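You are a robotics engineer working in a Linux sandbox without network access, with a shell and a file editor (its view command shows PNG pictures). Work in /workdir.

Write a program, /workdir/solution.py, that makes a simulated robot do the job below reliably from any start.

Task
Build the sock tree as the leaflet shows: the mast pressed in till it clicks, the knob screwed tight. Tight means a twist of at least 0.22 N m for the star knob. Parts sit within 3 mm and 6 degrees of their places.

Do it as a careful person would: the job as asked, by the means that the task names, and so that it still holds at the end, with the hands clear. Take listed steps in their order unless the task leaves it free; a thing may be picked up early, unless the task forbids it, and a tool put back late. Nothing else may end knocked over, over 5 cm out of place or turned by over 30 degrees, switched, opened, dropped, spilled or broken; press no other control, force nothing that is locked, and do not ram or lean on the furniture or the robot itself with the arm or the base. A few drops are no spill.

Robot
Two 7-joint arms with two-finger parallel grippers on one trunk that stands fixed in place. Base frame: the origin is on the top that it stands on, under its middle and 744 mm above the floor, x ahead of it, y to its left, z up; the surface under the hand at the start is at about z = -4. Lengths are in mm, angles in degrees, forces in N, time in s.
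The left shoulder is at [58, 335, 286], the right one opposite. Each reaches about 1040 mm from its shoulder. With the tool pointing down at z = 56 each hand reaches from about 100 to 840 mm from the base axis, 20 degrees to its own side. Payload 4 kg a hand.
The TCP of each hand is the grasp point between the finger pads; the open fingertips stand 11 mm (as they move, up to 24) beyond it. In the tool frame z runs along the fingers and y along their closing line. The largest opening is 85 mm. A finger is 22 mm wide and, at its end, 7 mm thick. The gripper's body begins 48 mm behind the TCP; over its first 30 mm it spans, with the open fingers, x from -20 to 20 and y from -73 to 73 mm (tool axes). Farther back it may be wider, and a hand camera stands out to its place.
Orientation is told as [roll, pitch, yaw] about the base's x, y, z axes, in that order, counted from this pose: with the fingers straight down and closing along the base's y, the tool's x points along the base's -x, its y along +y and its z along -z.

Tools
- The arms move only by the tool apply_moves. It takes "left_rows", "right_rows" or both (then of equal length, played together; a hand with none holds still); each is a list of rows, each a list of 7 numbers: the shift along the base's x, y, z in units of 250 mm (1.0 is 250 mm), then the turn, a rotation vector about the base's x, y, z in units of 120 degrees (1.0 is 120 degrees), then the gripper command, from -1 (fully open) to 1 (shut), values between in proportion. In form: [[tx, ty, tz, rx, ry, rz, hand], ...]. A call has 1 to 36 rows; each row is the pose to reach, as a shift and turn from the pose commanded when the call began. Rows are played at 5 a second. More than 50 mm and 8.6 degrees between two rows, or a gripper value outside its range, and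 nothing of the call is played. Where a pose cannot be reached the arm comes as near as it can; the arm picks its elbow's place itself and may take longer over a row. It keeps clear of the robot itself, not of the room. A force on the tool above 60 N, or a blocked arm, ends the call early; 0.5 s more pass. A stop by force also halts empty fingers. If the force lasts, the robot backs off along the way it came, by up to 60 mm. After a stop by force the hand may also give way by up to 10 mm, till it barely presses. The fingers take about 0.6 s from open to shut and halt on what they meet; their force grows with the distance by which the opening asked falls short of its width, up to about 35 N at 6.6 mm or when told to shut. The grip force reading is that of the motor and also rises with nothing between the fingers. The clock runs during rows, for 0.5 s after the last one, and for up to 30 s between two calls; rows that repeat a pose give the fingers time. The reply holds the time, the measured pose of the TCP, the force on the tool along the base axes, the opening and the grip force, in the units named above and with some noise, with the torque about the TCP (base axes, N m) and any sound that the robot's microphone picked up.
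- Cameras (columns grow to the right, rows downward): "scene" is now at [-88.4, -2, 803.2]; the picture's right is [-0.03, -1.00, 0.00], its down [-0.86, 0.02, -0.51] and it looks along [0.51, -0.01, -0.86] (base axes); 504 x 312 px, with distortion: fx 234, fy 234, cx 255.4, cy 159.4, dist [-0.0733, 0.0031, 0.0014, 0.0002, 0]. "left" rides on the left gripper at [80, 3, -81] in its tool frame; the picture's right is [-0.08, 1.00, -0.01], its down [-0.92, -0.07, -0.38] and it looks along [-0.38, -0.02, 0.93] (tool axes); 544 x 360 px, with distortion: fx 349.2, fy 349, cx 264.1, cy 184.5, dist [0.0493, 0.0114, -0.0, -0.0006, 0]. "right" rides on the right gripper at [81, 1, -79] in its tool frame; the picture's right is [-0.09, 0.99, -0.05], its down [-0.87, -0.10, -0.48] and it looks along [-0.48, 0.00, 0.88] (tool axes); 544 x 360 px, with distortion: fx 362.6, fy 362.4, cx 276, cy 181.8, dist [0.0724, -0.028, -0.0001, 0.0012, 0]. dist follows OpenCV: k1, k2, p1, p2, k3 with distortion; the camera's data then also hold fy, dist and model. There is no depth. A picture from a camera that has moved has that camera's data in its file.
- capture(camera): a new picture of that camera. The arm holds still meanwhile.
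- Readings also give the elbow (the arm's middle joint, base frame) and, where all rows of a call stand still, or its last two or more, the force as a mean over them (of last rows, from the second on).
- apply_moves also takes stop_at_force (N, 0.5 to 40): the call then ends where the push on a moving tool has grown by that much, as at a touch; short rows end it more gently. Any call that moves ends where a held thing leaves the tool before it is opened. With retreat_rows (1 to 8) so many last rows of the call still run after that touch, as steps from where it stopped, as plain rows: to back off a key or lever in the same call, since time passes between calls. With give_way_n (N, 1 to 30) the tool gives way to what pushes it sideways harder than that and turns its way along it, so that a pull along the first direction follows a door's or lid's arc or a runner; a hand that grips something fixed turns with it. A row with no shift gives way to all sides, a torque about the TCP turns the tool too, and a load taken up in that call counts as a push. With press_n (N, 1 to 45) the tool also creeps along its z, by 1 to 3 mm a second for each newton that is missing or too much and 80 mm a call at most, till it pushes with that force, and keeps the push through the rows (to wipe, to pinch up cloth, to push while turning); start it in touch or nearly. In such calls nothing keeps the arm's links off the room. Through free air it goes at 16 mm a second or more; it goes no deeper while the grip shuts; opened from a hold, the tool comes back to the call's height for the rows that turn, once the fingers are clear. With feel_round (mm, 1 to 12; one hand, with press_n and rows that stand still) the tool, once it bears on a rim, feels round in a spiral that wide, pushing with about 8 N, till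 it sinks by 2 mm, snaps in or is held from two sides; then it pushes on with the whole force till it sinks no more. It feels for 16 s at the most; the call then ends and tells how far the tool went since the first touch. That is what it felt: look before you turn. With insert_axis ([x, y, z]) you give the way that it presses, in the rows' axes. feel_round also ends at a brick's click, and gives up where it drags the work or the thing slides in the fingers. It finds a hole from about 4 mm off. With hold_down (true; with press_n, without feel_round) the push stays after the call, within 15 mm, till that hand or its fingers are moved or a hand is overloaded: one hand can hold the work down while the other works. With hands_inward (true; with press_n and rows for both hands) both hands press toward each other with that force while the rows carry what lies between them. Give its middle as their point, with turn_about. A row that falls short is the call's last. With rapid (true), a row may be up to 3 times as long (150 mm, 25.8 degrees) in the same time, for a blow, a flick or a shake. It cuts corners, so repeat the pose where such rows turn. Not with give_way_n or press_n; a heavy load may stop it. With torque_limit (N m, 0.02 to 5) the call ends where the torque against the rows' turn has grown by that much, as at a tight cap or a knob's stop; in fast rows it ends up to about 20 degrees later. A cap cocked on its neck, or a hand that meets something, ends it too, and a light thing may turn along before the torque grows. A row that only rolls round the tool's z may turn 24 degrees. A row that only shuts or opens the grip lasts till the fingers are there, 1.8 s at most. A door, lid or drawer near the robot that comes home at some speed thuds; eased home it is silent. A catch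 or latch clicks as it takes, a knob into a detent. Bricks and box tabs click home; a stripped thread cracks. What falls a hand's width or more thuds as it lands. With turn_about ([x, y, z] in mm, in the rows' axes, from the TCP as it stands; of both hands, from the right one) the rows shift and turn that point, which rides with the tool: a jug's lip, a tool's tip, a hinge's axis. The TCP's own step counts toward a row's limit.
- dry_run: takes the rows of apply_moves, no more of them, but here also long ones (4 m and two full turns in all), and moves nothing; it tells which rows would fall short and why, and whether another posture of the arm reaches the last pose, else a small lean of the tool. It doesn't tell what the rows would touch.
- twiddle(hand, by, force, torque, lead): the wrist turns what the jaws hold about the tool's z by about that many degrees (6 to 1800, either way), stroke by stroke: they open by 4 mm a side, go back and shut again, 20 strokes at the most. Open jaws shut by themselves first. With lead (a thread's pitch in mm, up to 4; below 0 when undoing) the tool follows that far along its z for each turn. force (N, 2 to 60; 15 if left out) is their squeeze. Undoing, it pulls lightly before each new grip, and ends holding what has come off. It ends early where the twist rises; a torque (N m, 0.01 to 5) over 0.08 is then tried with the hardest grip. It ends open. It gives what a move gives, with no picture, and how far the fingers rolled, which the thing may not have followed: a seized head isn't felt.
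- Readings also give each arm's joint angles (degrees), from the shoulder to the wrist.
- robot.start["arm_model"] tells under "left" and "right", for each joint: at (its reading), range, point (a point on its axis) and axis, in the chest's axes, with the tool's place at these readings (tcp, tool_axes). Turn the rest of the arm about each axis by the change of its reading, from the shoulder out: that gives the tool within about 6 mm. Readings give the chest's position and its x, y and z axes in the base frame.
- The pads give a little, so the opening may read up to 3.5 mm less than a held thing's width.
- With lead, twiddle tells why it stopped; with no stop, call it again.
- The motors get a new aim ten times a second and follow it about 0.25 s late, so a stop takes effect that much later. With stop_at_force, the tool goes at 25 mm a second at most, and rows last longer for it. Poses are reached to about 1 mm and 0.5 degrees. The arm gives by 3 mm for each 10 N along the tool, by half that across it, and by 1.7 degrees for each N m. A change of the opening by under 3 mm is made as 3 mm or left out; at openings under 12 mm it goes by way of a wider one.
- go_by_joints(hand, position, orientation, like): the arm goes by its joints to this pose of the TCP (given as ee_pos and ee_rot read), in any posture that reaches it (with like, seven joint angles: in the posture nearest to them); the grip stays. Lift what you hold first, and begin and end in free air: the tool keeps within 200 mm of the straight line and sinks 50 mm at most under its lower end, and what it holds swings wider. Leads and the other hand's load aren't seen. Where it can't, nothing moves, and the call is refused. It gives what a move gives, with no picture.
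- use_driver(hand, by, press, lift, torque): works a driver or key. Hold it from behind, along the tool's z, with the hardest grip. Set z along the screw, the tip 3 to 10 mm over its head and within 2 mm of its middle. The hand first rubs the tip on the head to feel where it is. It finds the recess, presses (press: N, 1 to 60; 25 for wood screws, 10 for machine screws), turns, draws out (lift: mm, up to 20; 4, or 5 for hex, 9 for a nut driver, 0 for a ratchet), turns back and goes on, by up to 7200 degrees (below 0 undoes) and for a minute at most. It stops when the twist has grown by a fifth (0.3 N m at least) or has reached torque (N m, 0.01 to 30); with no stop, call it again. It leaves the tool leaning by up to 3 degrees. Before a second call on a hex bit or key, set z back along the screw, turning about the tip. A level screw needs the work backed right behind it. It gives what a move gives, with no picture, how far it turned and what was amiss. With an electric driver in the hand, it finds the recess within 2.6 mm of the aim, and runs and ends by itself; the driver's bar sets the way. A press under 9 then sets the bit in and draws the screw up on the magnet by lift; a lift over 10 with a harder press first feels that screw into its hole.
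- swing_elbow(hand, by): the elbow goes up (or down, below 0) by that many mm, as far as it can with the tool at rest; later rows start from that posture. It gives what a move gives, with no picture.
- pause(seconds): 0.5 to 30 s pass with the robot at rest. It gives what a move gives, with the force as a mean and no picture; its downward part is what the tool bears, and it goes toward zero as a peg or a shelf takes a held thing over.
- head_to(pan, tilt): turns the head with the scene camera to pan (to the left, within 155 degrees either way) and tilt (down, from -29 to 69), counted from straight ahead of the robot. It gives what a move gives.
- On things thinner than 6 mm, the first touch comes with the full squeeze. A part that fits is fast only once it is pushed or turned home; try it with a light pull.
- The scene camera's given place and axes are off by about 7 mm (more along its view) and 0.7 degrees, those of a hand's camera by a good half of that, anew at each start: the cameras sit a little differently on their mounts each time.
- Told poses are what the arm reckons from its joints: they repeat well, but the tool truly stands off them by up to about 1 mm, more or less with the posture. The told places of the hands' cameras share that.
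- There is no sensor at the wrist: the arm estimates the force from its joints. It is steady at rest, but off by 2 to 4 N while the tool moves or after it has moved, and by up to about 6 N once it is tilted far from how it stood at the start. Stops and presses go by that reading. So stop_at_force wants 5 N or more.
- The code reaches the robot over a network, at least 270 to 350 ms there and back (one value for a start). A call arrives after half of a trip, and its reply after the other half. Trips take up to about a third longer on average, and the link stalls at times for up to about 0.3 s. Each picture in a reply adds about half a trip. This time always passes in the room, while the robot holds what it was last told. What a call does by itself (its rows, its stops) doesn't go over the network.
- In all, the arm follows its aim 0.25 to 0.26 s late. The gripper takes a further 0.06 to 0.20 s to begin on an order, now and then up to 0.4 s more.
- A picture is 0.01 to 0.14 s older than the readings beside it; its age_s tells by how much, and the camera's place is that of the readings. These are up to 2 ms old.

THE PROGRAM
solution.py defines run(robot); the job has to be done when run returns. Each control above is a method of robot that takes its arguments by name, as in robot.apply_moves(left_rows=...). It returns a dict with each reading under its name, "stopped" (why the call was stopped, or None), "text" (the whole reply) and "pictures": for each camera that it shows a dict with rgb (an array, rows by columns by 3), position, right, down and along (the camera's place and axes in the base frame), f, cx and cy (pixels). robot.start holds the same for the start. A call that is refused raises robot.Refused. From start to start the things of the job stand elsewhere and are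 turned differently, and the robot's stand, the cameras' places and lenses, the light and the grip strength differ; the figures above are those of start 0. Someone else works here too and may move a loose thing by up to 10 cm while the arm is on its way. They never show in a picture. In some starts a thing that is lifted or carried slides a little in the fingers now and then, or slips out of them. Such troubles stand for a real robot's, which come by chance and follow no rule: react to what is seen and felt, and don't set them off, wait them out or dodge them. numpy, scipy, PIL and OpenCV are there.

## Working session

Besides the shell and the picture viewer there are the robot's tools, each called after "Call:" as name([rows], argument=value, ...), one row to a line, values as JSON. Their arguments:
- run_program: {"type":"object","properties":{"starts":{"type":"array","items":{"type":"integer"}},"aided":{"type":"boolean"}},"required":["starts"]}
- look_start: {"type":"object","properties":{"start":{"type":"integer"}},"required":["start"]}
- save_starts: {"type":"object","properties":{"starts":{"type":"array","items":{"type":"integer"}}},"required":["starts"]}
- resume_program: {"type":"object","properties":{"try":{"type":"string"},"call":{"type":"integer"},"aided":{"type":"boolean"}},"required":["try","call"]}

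Start 0 reads:
t: 0.0
left_ee_pos: [484.2, 246.7, 301.2]
left_ee_rot: [-0.1, 0.0, 0.0]
left_wrist_force: [0.0, 0.0, 0.0]
left_moment: [0.0, -0.01, 0.0]
left_opening: 85.2
left_grip_force: 0.0
left_joint angles: [-22.7, 25.2, -51.1, 85.2, 19.7, 78.9, 150.5]
left_elbow: [218.0, 405.0, 668.9]
right_ee_pos: [426.8, -170.9, 325.6]
right_ee_rot: [0.1, -0.1, 0.0]
right_wrist_force: [-0.1, 0.2, 0.0]
right_moment: [-0.04, -0.02, 0.0]
right_opening: 85.2
right_grip_force: 0.1
right_joint angles: [-14.8, 19.7, -53.1, 87.5, 15.8, 80.7, 140.8]
right_elbow: [190.1, -372.9, 684.1]
chest position: [-0.1, -0.2, 286.0]
chest axes: [[1.0, 0.0, 0.0], [0.0, 1.0, 0.0], [0.0, 0.0, 1.0]]
head pan, tilt: [-1.6, 59.3]
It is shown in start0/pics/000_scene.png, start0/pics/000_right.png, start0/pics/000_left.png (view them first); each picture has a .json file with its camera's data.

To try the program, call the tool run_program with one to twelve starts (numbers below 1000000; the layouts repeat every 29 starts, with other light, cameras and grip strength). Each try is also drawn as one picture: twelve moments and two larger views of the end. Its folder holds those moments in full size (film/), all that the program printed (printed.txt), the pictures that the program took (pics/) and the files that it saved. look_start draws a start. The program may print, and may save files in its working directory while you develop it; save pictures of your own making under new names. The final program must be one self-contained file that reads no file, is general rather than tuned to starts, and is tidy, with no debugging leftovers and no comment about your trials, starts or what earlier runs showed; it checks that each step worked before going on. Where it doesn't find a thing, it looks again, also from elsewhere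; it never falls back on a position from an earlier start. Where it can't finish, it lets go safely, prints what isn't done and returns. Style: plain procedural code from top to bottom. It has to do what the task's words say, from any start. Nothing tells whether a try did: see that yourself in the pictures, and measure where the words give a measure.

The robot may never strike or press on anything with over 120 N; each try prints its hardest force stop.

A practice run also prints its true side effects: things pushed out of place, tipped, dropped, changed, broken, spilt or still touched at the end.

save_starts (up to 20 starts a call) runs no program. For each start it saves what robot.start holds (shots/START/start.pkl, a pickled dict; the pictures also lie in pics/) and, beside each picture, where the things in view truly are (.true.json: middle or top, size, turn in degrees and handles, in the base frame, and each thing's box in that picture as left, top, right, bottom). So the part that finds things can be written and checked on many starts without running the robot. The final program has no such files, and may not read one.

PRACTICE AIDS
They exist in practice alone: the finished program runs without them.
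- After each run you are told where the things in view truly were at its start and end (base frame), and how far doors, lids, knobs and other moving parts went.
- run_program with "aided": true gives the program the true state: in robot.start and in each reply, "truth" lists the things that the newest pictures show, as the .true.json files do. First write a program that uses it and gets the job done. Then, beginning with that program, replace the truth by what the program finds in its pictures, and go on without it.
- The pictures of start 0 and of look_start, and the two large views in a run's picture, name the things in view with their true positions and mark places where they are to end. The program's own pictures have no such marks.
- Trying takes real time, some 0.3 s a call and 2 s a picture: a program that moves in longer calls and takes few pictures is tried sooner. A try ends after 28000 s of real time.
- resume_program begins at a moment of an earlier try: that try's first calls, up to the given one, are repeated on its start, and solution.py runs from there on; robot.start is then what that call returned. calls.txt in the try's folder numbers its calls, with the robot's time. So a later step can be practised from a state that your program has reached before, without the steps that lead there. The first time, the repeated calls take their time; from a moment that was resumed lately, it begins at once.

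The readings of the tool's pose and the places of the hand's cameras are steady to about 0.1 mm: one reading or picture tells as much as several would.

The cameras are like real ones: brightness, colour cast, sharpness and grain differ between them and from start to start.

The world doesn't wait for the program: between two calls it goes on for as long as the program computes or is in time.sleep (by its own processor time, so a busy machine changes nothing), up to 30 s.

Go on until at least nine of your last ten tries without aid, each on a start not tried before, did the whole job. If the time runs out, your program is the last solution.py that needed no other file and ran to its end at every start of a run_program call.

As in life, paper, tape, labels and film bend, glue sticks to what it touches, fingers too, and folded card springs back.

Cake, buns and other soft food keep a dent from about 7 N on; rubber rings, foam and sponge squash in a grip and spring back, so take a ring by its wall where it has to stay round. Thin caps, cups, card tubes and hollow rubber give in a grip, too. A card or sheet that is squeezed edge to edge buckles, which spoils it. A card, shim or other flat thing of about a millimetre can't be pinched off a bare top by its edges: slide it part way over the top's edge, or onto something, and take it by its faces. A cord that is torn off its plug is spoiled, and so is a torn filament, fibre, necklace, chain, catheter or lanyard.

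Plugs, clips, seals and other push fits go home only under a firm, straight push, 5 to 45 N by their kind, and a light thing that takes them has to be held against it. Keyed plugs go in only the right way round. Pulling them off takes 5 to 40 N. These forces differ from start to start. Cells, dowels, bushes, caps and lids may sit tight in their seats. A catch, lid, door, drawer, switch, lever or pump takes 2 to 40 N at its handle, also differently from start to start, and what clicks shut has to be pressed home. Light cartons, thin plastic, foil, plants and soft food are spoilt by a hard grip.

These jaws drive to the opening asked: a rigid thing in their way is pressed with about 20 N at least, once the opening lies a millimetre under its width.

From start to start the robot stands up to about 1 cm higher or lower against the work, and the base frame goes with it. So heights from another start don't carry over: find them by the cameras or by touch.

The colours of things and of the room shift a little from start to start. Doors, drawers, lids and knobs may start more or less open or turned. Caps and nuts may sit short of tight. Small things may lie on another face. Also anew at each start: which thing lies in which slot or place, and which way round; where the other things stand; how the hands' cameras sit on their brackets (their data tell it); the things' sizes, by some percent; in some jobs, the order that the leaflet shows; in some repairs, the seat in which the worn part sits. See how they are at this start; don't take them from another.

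```bash
cd /workdir && ls -laR . | head -50 && cat start0/pics/*.json
```

```text
.:
total 16
drwxr-xr-x  4 agent agent 4096 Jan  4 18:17 .
drwxr-xr-x 22 root  root  4096 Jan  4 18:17 ..
drwxr-xr-x  2 agent agent 4096 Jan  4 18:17 pics
drwxr-xr-x  3 agent agent 4096 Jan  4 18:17 start0

./pics:
total 8
drwxr-xr-x 2 agent agent 4096 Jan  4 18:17 .
drwxr-xr-x 4 agent agent 4096 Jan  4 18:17 ..

./start0:
total 12
drwxr-xr-x 3 agent agent 4096 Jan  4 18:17 .
drwxr-xr-x 4 agent agent 4096 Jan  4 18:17 ..
drwxr-xr-x 2 agent agent 4096 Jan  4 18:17 pics

./start0/pics:
total 772
drwxr-xr-x 2 agent agent   4096 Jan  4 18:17 .
drwxr-xr-x 3 agent agent   4096 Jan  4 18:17 ..
-rw-r--r-- 1 agent agent    270 Jan  1  1970 000_left.json
-rw-r--r-- 1 agent agent 231591 Jan  1  1970 000_left.png
-rw-r--r-- 1 agent agent    274 Jan  1  1970 000_right.json
-rw-r--r-- 1 agent agent 280788 Jan  1  1970 000_right.png
-rw-r--r-- 1 agent agent    273 Jan  1  1970 000_scene.json
-rw-r--r-- 1 agent agent 250201 Jan  1  1970 000_scene.png
{"position": [404.8, 249.9, 381.4], "right": [0.0758, 0.9971, 0.0075], "down": [0.9227, -0.073, 0.3786], "along": [0.378, -0.0218, -0.9255], "f": 349.2, "cx": 264.1, "cy": 184.5, "fy": 349.0, "dist": [0.0493, 0.0114, -0.0, -0.0006, 0], "model": "radial", "age_s": 0.034}{"position": [346.1, -168.8, 404.6], "right": [0.0898, 0.9944, 0.0563], "down": [0.8723, -0.1059, 0.4774], "along": [0.4807, 0.0062, -0.8769], "f": 362.6, "cx": 276.0, "cy": 181.8, "fy": 362.4, "dist": [0.0724, -0.028, -0.0001, 0.0012, 0], "model": "radial", "age_s": 0.025}{"position": [-88.4, -2.0, 803.2], "right": [-0.0282, -0.9996, 0.0], "down": [-0.8591, 0.0243, -0.5113], "along": [0.5111, -0.0144, -0.8594], "f": 234.0, "cx": 255.4, "cy": 159.4, "fy": 234.0, "dist": [-0.0733, 0.0031, 0.0014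, 0.0002, 0], "model": "radial", "age_s": 0.028}
```

View /workdir/start0/pics/000_scene.png

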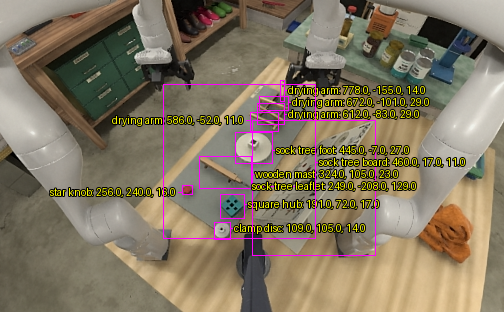

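View /workdir/start0/pics/000_right.png

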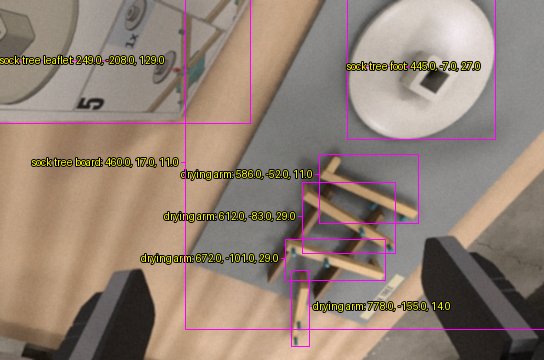

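View /workdir/start0/pics/000_left.png

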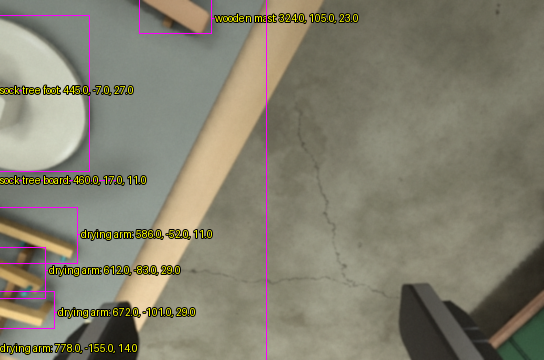

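Call:
save_starts(starts=[0,1,2,3,4,5,6,7,8,9,10,11,12,13,14])

```text
shots/0: start.pkl, pics/000_scene.true.json, pics/000_right.true.json, pics/000_left.true.json
shots/1: start.pkl, pics/000_scene.true.json, pics/000_right.true.json, pics/000_left.true.json
shots/2: start.pkl, pics/000_scene.true.json, pics/000_right.true.json, pics/000_left.true.json
shots/3: start.pkl, pics/000_scene.true.json, pics/000_right.true.json, pics/000_left.true.json
shots/4: start.pkl, pics/000_scene.true.json, pics/000_right.true.json, pics/000_left.true.json
shots/5: start.pkl, pics/000_scene.true.json, pics/000_right.true.json, pics/000_left.true.json
shots/6: start.pkl, pics/000_scene.true.json, pics/000_right.true.json, pics/000_left.true.json
shots/7: start.pkl, pics/000_scene.true.json, pics/000_right.true.json, pics/000_left.true.json
shots/8: start.pkl, pics/000_scene.true.json, pics/000_right.true.json, pics/000_left.true.json
shots/9: start.pkl, pics/000_scene.true.json, pics/000_right.true.json, pics/000_left.true.json
shots/10: start.pkl, pics/000_scene.true.json, pics/000_right.true.json, pics/000_left.true.json
shots/11: start.pkl, pics/000_scene.true.json, pics/000_right.true.json, pics/000_left.true.json
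shots/12: start.pkl, pics/000_scene.true.json, pics/000_right.true.json, pics/000_left.true.json
shots/13: start.pkl, pics/000_scene.true.json, pics/000_right.true.json, pics/000_left.true.json
shots/14: start.pkl, pics/000_scene.true.json, pics/000_right.true.json, pics/000_left.true.json
```

Call:
look_start(start=1)

```text
t: 0.0
left_ee_pos: [428.8, 165.8, 282.0]
left_ee_rot: [0.0, 0.0, 0.0]
left_wrist_force: [0.0, -0.1, -0.1]
left_moment: [0.03, 0.01, -0.01]
left_opening: 85.2
left_grip_force: 0.1
left_joint angles: [-5.4, 18.9, -39.6, 93.2, 12.6, 72.4, 143.5]
left_elbow: [192.1, 349.1, 685.0]
right_ee_pos: [489.1, -235.2, 247.9]
right_ee_rot: [0.1, 0.0, 0.1]
right_wrist_force: [-0.1, -0.2, 0.0]
right_moment: [0.05, -0.01, 0.0]
right_opening: 85.2
right_grip_force: 0.0
right_joint angles: [-19.3, 28.4, -48.1, 90.7, 21.9, 70.8, 147.3]
right_elbow: [241.9, -402.1, 658.0]
chest position: [0.0, -0.1, 285.8]
chest axes: [[1.0, 0.0, 0.0], [0.0, 1.0, 0.0], [0.0, 0.0, 1.0]]
head pan, tilt: [-14.2, 54.9]
pictures: runs/002_start1/pics/000_scene.png, runs/002_start1/pics/000_right.png, runs/002_start1/pics/000_left.png
```

```bash
cd /workdir && ls shots/0/pics; cat shots/0/pics/000_scene.true.json; echo; python3 -c "
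import pickle
d=pickle.load(open('shots/0/start.pkl','rb'))
for k,v in d.items():
    if k=='pictures':
        for c,p in v.items(): print(c,{a:(b if a!='rgb' else b.shape) for a,b in p.items()})
    else: print(k,repr(v))
"; nproc; free -g; python3 -c "import cv2,scipy,numpy;print(cv2.__version__,scipy.__version__,numpy.__version__)"; pip list 2>/dev/null
```

```text
000_left.json
000_left.png
000_left.true.json
000_right.json
000_right.png
000_right.true.json
000_scene.json
000_scene.png
000_scene.true.json
{"time_s": 0.0, "things": [{"name": "square hub", "centre": [191.0, 72.0, 17.0], "size": [58.0, 58.0, 24.0], "yaw": 134.0, "tilt": 0, "foot_top_z": [5.0, 29.0], "box": [220, 194, 244, 218]}, {"name": "drying arm", "centre": [778.0, -155.0, 14.0], "size": [141.0, 12.0, 45.0], "yaw": -8.0, "tilt": 12, "foot_top_z": [-23.0, 51.0], "box": [280, 80, 284, 101]}, {"name": "drying arm", "centre": [672.0, -101.0, 29.0], "size": [141.0, 12.0, 45.0], "yaw": -119.0, "tilt": 0, "foot_top_z": [7.0, 51.0], "box": [259, 96, 288, 110]}, {"name": "drying arm", "centre": [586.0, -52.0, 11.0], "size": [141.0, 12.0, 45.0], "yaw": 58.0, "tilt": 90, "foot_top_z": [5.0, 17.0], "box": [250, 112, 278, 131]}, {"name": "drying arm", "centre": [612.0, -83.0, 29.0], "size": [141.0, 12.0, 45.0], "yaw": 50.0, "tilt": 0, "foot_top_z": [7.0, 51.0], "box": [257, 103, 284, 124]}, {"name": "clamp disc", "centre": [109.0, 105.0, 14.0], "size": [54.0, 54.0, 18.0], "yaw": -104.0, "tilt": 0, "foot_top_z": [5.0, 23.0], "box": [214, 222, 230, 239]}, {"name": "wooden mast", "centre": [324.0, 105.0, 23.0], "size": [20.0, 20.0, 230.0], "yaw": -126.0, "tilt": 90, "foot_top_z": [13.0, 33.0], "box": [199, 156, 251, 188]}, {"name": "star knob", "centre": [256.0, 240.0, 16.0], "size": [34.0, 34.0, 22.0], "yaw": -41.0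, "tilt": 0, "foot_top_z": [5.0, 27.0], "box": [182, 185, 192, 194]}, {"name": "sock tree leaflet", "centre": [249.0, -208.0, 129.0], "size": [420.0, 193.0, 265.0], "yaw": 140.0, "tilt": 0, "foot_top_z": [-4.0, 261.0], "box": [252, 120, 375, 255]}, {"name": "sock tree foot", "centre": [445.0, -7.0, 27.0], "size": [149.0, 149.0, 45.0], "yaw": 147.0, "tilt": 0, "foot_top_z": [5.0, 50.0], "box": [235, 132, 272, 163]}, {"name": "sock tree board", "centre": [460.0, 17.0, 11.0], "size": [706.0, 301.0, 30.0], "yaw": 147.0, "tilt": 0, "foot_top_z": [-4.0, 27.0], "box": [163, 84, 315, 238]}]}
stopped None
text 't: 0.0\nleft_ee_pos: [484.2, 246.7, 301.2]\nleft_ee_rot: [-0.1, 0.0, 0.0]\nleft_wrist_force: [0.0, 0.0, 0.0]\nleft_moment: [0.0, -0.01, 0.0]\nleft_opening: 85.2\nleft_grip_force: 0.0\nleft_joint angles: [-22.7, 25.2, -51.1, 85.2, 19.7, 78.9, 150.5]\nleft_elbow: [218.0, 405.0, 668.9]\nright_ee_pos: [426.8, -170.9, 325.6]\nright_ee_rot: [0.1, -0.1, 0.0]\nright_wrist_force: [-0.1, 0.2, 0.0]\nright_moment: [-0.04, -0.02, 0.0]\nright_opening: 85.2\nright_grip_force: 0.1\nright_joint angles: [-14.8, 19.7, -53.1, 87.5, 15.8, 80.7, 140.8]\nright_elbow: [190.1, -372.9, 684.1]\nchest position: [-0.1, -0.2, 286.0]\nchest axes: [[1.0, 0.0, 0.0], [0.0, 1.0, 0.0], [0.0, 0.0, 1.0]]\nhead pan, tilt: [-1.6, 59.3]'
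t 0.0
left_ee_pos [484.2, 246.7, 301.2]
left_ee_rot [-0.1, 0.0, 0.0]
left_wrist_force [0.0, 0.0, 0.0]
left_moment [0.0, -0.01, 0.0]
left_opening 85.2
left_grip_force 0.0
left_joint angles [-22.7, 25.2, -51.1, 85.2, 19.7, 78.9, 150.5]
left_elbow [218.0, 405.0, 668.9]
right_ee_pos [426.8, -170.9, 325.6]
right_ee_rot [0.1, -0.1, 0.0]
right_wrist_force [-0.1, 0.2, 0.0]
right_moment [-0.04, -0.02, 0.0]
right_opening 85.2
right_grip_force 0.1
right_joint angles [-14.8, 19.7, -53.1, 87.5, 15.8, 80.7, 140.8]
right_elbow [190.1, -372.9, 684.1]
chest position [-0.1, -0.2, 286.0]
chest axes [[1.0, 0.0, 0.0], [0.0, 1.0, 0.0], [0.0, 0.0, 1.0]]
head pan, tilt [-1.6, 59.3]
scene {'position': array([-88.4,  -2. , 803.2]), 'right': array([-0.0282, -0.9996,  0.    ]), 'down': array([-0.8591,  0.0243, -0.5113]), 'along': array([ 0.5111, -0.0144, -0.8594]), 'f': 234.0, 'cx': 255.4, 'cy': 159.4, 'fy': 234.0, 'dist': array([-0.0733,  0.0031,  0.0014,  0.0002,  0.    ]), 'model': 'radial', 'age_s': 0.028, 'rgb': (312, 504, 3)}
right {'position': array([ 346.1, -168.8,  404.6]), 'right': array([0.0898, 0.9944, 0.0563]), 'down': array([ 0.8723, -0.1059,  0.4774]), 'along': array([ 0.4807,  0.0062, -0.8769]), 'f': 362.6, 'cx': 276.0, 'cy': 181.8, 'fy': 362.4, 'dist': array([ 0.0724, -0.028 , -0.0001,  0.0012,  0.    ]), 'model': 'radial', 'age_s': 0.025, 'rgb': (360, 544, 3)}
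left {'position': array([404.8, 249.9, 381.4]), 'right': array([0.0758, 0.9971, 0.0075]), 'down': array([ 0.9227, -0.073 ,  0.3786]), 'along': array([ 0.378 , -0.0218, -0.9255]), 'f': 349.2, 'cx': 264.1, 'cy': 184.5, 'fy': 349.0, 'dist': array([ 0.0493,  0.0114, -0.    , -0.0006,  0.    ]), 'model': 'radial', 'age_s': 0.034, 'rgb': (360, 544, 3)}
arm_model {'left': {'at': [-22.72, 25.21, -51.09, 85.23, 19.7, 78.9, 150.52], 'range': [[-175.0, 175.0], [-126.0, 126.0], [-175.0, 175.0], [2.0, 145.0], [-175.0, 175.0], [-117.0, 117.0], [-175.0, 175.0]], 'point': [[60.0, 330.0, -128.3], [57.9, 335.0, 0.0], [138.1, 375.4, 190.4], [218.2, 404.6, 382.8], [393.7, 298.6, 345.1], [484.2, 247.3, 324.8], [484.2, 246.9, 157.3]], 'axis': [[0.0, 0.0, -1.0], [-0.3862, 0.9224, 0.0], [0.3929, 0.1645, 0.9047], [0.4068, 0.8513, -0.3315], [0.8545, -0.4829, -0.1913], [0.4918, 0.8707, -0.0006], [0.0007, -0.0011, -1.0]], 'slides': [False, False, False, False, False, False, False], 'tcp': [484.3, 246.8, 15.3], 'tool_axes': [[-1.0, -0.0003, -0.0007], [-0.0003, 1.0, -0.0011], [0.0007, -0.0011, -1.0]]}, 'right': {'at': [-14.82, 19.66, -53.1, 87.48, 15.8, 80.69, 140.78], 'range': [[-175.0, 175.0], [-126.0, 126.0], [-175.0, 175.0], [2.0, 145.0], [-175.0, 175.0], [-117.0, 117.0], [-175.0, 175.0]], 'point': [[60.0, -330.0, -128.3], [58.6, -335.2, 0.0], [125.4, -359.5, 198.2], [190.2, -372.6, 398.0], [345.9, -237.6, 366.3], [426.8, -171.4, 349.3], [426.8, -171.0, 181.8]], 'axis': [[0.0, 0.0, 1.0], [0.2558, 0.9667, 0.0], [-0.3252, 0.086, -0.9417], [-0.5745, 0.773, 0.269], [-0.7647, -0.6241, 0.1603], [-0.6323, 0.7748, 0.0003], [-0.0009, -0.0011, 1.0]], 'slides': [False, False, False, False, False, False, False], 'tcp': [427.0, -170.9, 39.8], 'tool_axes': [[-1.0, 0.0001, -0.0009], [0.0001, 1.0, 0.0011], [0.0009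, 0.0011, -1.0]]}}
2
               total        used        free      shared  buff/cache   available
Mem:               3           0           3           0           0           3
Swap:              0           0           0
4.12.0 1.16.1 2.3.5
```

Call:
save_starts(starts=[15,16,17,18,19,20,21,22,23,24,25,26,27,28])

```text
shots/15: start.pkl, pics/000_scene.true.json, pics/000_right.true.json, pics/000_left.true.json
shots/16: start.pkl, pics/000_scene.true.json, pics/000_right.true.json, pics/000_left.true.json
shots/17: start.pkl, pics/000_scene.true.json, pics/000_right.true.json, pics/000_left.true.json
shots/18: start.pkl, pics/000_scene.true.json, pics/000_right.true.json, pics/000_left.true.json
shots/19: start.pkl, pics/000_scene.true.json, pics/000_right.true.json, pics/000_left.true.json
shots/20: start.pkl, pics/000_scene.true.json, pics/000_right.true.json, pics/000_left.true.json
shots/21: start.pkl, pics/000_scene.true.json, pics/000_right.true.json, pics/000_left.true.json
shots/22: start.pkl, pics/000_scene.true.json, pics/000_right.true.json, pics/000_left.true.json
shots/23: start.pkl, pics/000_scene.true.json, pics/000_right.true.json, pics/000_left.true.json
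shots/24: start.pkl, pics/000_scene.true.json, pics/000_right.true.json, pics/000_left.true.json
shots/25: start.pkl, pics/000_scene.true.json, pics/000_right.true.json, pics/000_left.true.json
shots/26: start.pkl, pics/000_scene.true.json, pics/000_right.true.json, pics/000_left.true.json
shots/27: start.pkl, pics/000_scene.true.json, pics/000_right.true.json, pics/000_left.true.json
shots/28: start.pkl, pics/000_scene.true.json, pics/000_right.true.json, pics/000_left.true.json
```

View /workdir/runs/002_start1/pics/000_scene.png

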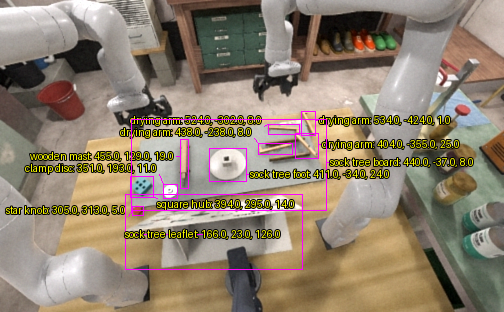

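```bash
cd /workdir && mkdir -p tmp && cat > tmp/mont.py <<'E'
import pickle,cv2,numpy as np,json
ims=[]
for s in range(29):
    d=pickle.load(open(f'shots/{s}/start.pkl','rb'))
    im=d['pictures']['scene']['rgb'][:,:,::-1].copy()
    cv2.putText(im,str(s),(5,20),0,0.7,(0,255,255),2)
    ims.append(im)
ims.append(ims[0]*0)
for k in range(0,30,9):
    g=ims[k:k+9]
    while len(g)%3: g.append(ims[0]*0)
    cv2.imwrite(f'tmp/m{k//9}.png',np.vstack([np.hstack(g[i:i+3]) for i in range(0,len(g),3)]))
for s in range(29):
    T=json.load(open(f'shots/{s}/pics/000_scene.true.json'))['things']
    print('==',s)
    for t in sorted(T,key=lambda t:t['name']):
        print('  ',t['name'].replace('sock tree ','')[:11].ljust(11),[int(x) for x in t['centre']],[int(x) for x in t['size']],int(t['yaw']),t['tilt'])
E
python3 tmp/mont.py > tmp/all.txt; head -130 tmp/all.txt
```

```text
== 0
   clamp disc  [109, 105, 14] [54, 54, 18] -104 0
   drying arm  [778, -155, 14] [141, 12, 45] -8 12
   drying arm  [672, -101, 29] [141, 12, 45] -119 0
   drying arm  [586, -52, 11] [141, 12, 45] 58 90
   drying arm  [612, -83, 29] [141, 12, 45] 50 0
   board       [460, 17, 11] [706, 301, 30] 147 0
   foot        [445, -7, 27] [149, 149, 45] 147 0
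   leaflet     [249, -208, 129] [420, 193, 265] 140 0
   square hub  [191, 72, 17] [58, 58, 24] 134 0
   star knob   [256, 240, 16] [34, 34, 22] -41 0
   wooden mast [324, 105, 23] [20, 20, 230] -126 90
== 1
   clamp disc  [351, 193, 11] [52, 52, 17] -70 0
   drying arm  [404, -355, 25] [136, 11, 43] -161 0
   drying arm  [438, -238, 8] [136, 11, 43] -89 90
   drying arm  [534, -424, 1] [136, 11, 43] -179 76
   drying arm  [524, -302, 8] [136, 11, 43] 71 90
   board       [440, -37, 8] [724, 311, 29] 84 0
   foot        [411, -34, 24] [143, 143, 43] 84 0
   leaflet     [166, 23, 126] [420, 193, 265] 83 0
   square hub  [394, 295, 14] [55, 55, 23] -139 0
   star knob   [305, 313, 5] [33, 33, 21] 68 8
   wooden mast [455, 129, 19] [19, 19, 222] 173 90
== 2
   clamp disc  [177, 241, 10] [50, 50, 17] 88 0
   drying arm  [671, -390, -1] [132, 11, 42] 121 90
   drying arm  [593, 15, 7] [132, 11, 42] -148 90
   drying arm  [640, -82, 24] [132, 11, 42] -111 1
   drying arm  [541, -89, 25] [132, 11, 42] -133 0
   board       [391, -4, 8] [713, 298, 30] 147 0
   foot        [376, -27, 22] [140, 140, 42] 147 0
   leaflet     [221, -222, 126] [420, 193, 265] 148 0
   square hub  [62, 76, 13] [54, 54, 22] -128 0
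   star knob   [240, 158, 12] [32, 32, 21] 83 0
   wooden mast [254, 85, 17] [19, 19, 217] 57 93
== 3
   clamp disc  [458, 178, 9] [54, 54, 18] -37 0
   drying arm  [434, -435, 6] [141, 12, 45] -155 90
   drying arm  [528, -394, 6] [141, 12, 45] 106 90
   drying arm  [426, -260, 13] [141, 12, 45] 87 9
   drying arm  [524, -267, 6] [141, 12, 45] 136 90
   board       [445, -90, 6] [686, 296, 29] 78 0
   foot        [418, -84, 22] [149, 149, 45] 78 0
   leaflet     [166, -26, 124] [420, 193, 265] 81 0
   square hub  [373, 193, 12] [57, 57, 24] -103 0
   star knob   [610, 185, 11] [34, 34, 22] -171 0
   wooden mast [477, 82, 17] [20, 20, 230] 73 90
== 4
   clamp disc  [243, 136, 16] [58, 58, 19] -42 0
   drying arm  [745, -307, 10] [153, 13, 49] 80 94
   drying arm  [668, -330, 17] [153, 13, 49] -74 12
   drying arm  [598, -20, 13] [153, 13, 49] 153 90
   drying arm  [750, -82, 4] [153, 13, 49] -161 12
   board       [465, -22, 13] [726, 319, 29] 129 0
   foot        [441, -41, 31] [162, 162, 49] 129 0
   leaflet     [239, -204, 131] [420, 193, 265] 129 0
   square hub  [346, 267, 19] [63, 63, 26] -30 0
   star knob   [154, 184, 18] [37, 37, 24] 173 0
   wooden mast [359, 107, 25] [22, 22, 251] -146 90
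== 5
   clamp disc  [402, 291, 11] [51, 51, 17] -122 0
   drying arm  [606, 9, 9] [134, 11, 43] 106 90
   drying arm  [447, -265, 26] [134, 11, 43] 128 0
   drying arm  [494, -178, 26] [134, 11, 43] -17 1
   drying arm  [644, -60, 3] [134, 11, 43] 98 107
   board       [476, -7, 9] [724, 305, 30] 93 0
   foot        [448, -8, 24] [142, 142, 43] 93 0
   leaflet     [184, 6, 127] [420, 193, 265] 94 0
   square hub  [314, 222, 14] [55, 55, 23] 171 0
   star knob   [538, 324, 13] [32, 32, 21] 12 0
   wooden mast [460, 171, 19] [19, 19, 220] 4 93
== 6
   clamp disc  [194, 36, 12] [50, 50, 17] -139 0
   drying arm  [764, -126, 10] [132, 11, 42] 168 90
   drying arm  [755, -253, 8] [132, 11, 42] -18 88
   drying arm  [486, 152, 10] [132, 11, 42] -72 90
   drying arm  [587, -177, 27] [132, 11, 42] -133 0
   board       [468, -29, 10] [700, 306, 29] 141 0
   foot        [449, -51, 25] [140, 140, 42] 141 0
   leaflet     [229, -209, 128] [420, 193, 265] 138 0
   square hub  [244, 118, 15] [54, 54, 22] -143 0
   star knob   [308, 181, 14] [32, 32, 21] 11 0
   wooden mast [321, 73, 20] [19, 19, 217] 52 93
== 7
   clamp disc  [777, 7, 9] [57, 57, 19] -142 0
   drying arm  [174, -180, 6] [149, 13, 47] 7 90
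   drying arm  [267, -331, 6] [149, 13, 47] 95 90
   drying arm  [357, -253, 6] [149, 13, 47] 170 90
   drying arm  [329, -343, 3] [149, 13, 47] 89 91
   board       [503, -149, 6] [704, 305, 29] 7 0
   foot        [500, -120, 23] [158, 158, 47] 7 0
   leaflet     [528, 162, 124] [420, 193, 265] 4 0
   square hub  [765, -190, 12] [61, 61, 25] 7 0
   star knob   [678, 57, 8] [36, 36, 23] -165 90
   wooden mast [659, -110, 18] [21, 21, 245] 97 90
== 8
   clamp disc  [482, 310, 10] [56, 56, 19] -14 0
   drying arm  [649, -367, 10] [147, 12, 46] -62 12
   drying arm  [603, -251, 25] [147, 12, 46] -9 0
   drying arm  [681, -21, 7] [147, 12, 46] 98 90
   drying arm  [578, -127, 7] [147, 12, 46] 66 90
   board       [530, -2, 7] [699, 308, 30] 97 0
   foot        [501, -6, 24] [155, 155, 46] 97 0
   leaflet     [206, -22, 125] [420, 193, 265] 97 0
   square hub  [332, 285, 12] [60, 60, 25] -13 12
   star knob   [608, 275, 12] [35, 35, 23] 85 0
   wooden mast [496, 154, 19] [21, 21, 240] -175 90
== 9
   clamp disc  [396, 237, 12] [53, 53, 18] -137 13
   drying arm  [717, -473, 9] [140, 12, 44] 104 89
   drying arm  [709, -185, 13] [140, 12, 44] -54 90
   drying arm  [629, -308, 30] [140, 12, 44] -164 0
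   drying arm  [627, -240, 30] [140, 12, 44] 8 0
   board       [594, -72, 13] [739, 302, 30] 96 0
   foot        [566, -74, 29] [148, 148, 44] 96 0
   leaflet     [287, -202, 131] [420, 193, 265] 89 0
   square hub  [446, 164, 18] [57, 57, 24] 17 0
   star knob   [667, 177, 17] [33, 33, 22] -109 0
   wooden mast [588, 90, 23] [20, 20, 229] 6 92
== 10
   clamp disc  [665, 264, 14] [50, 50, 17] -60 0
   drying arm  [531, -357, 11] [132, 11, 42] 68 90
   drying arm  [548, -159, 28] [132, 11, 42] -37 2
   drying arm  [553, -256, 29] [132, 11, 42] 167 0
   drying arm  [665, -246, 11] [132, 11, 42] 75 90
   board       [564, -21, 12] [698, 311, 30] 87 0
   foot        [535, -19, 26] [139, 139, 42] 87 0
   leaflet     [242, -43, 129] [420, 193, 265] 80 0
   square hub  [483, 315, 16] [54, 54, 22] -23 0
```

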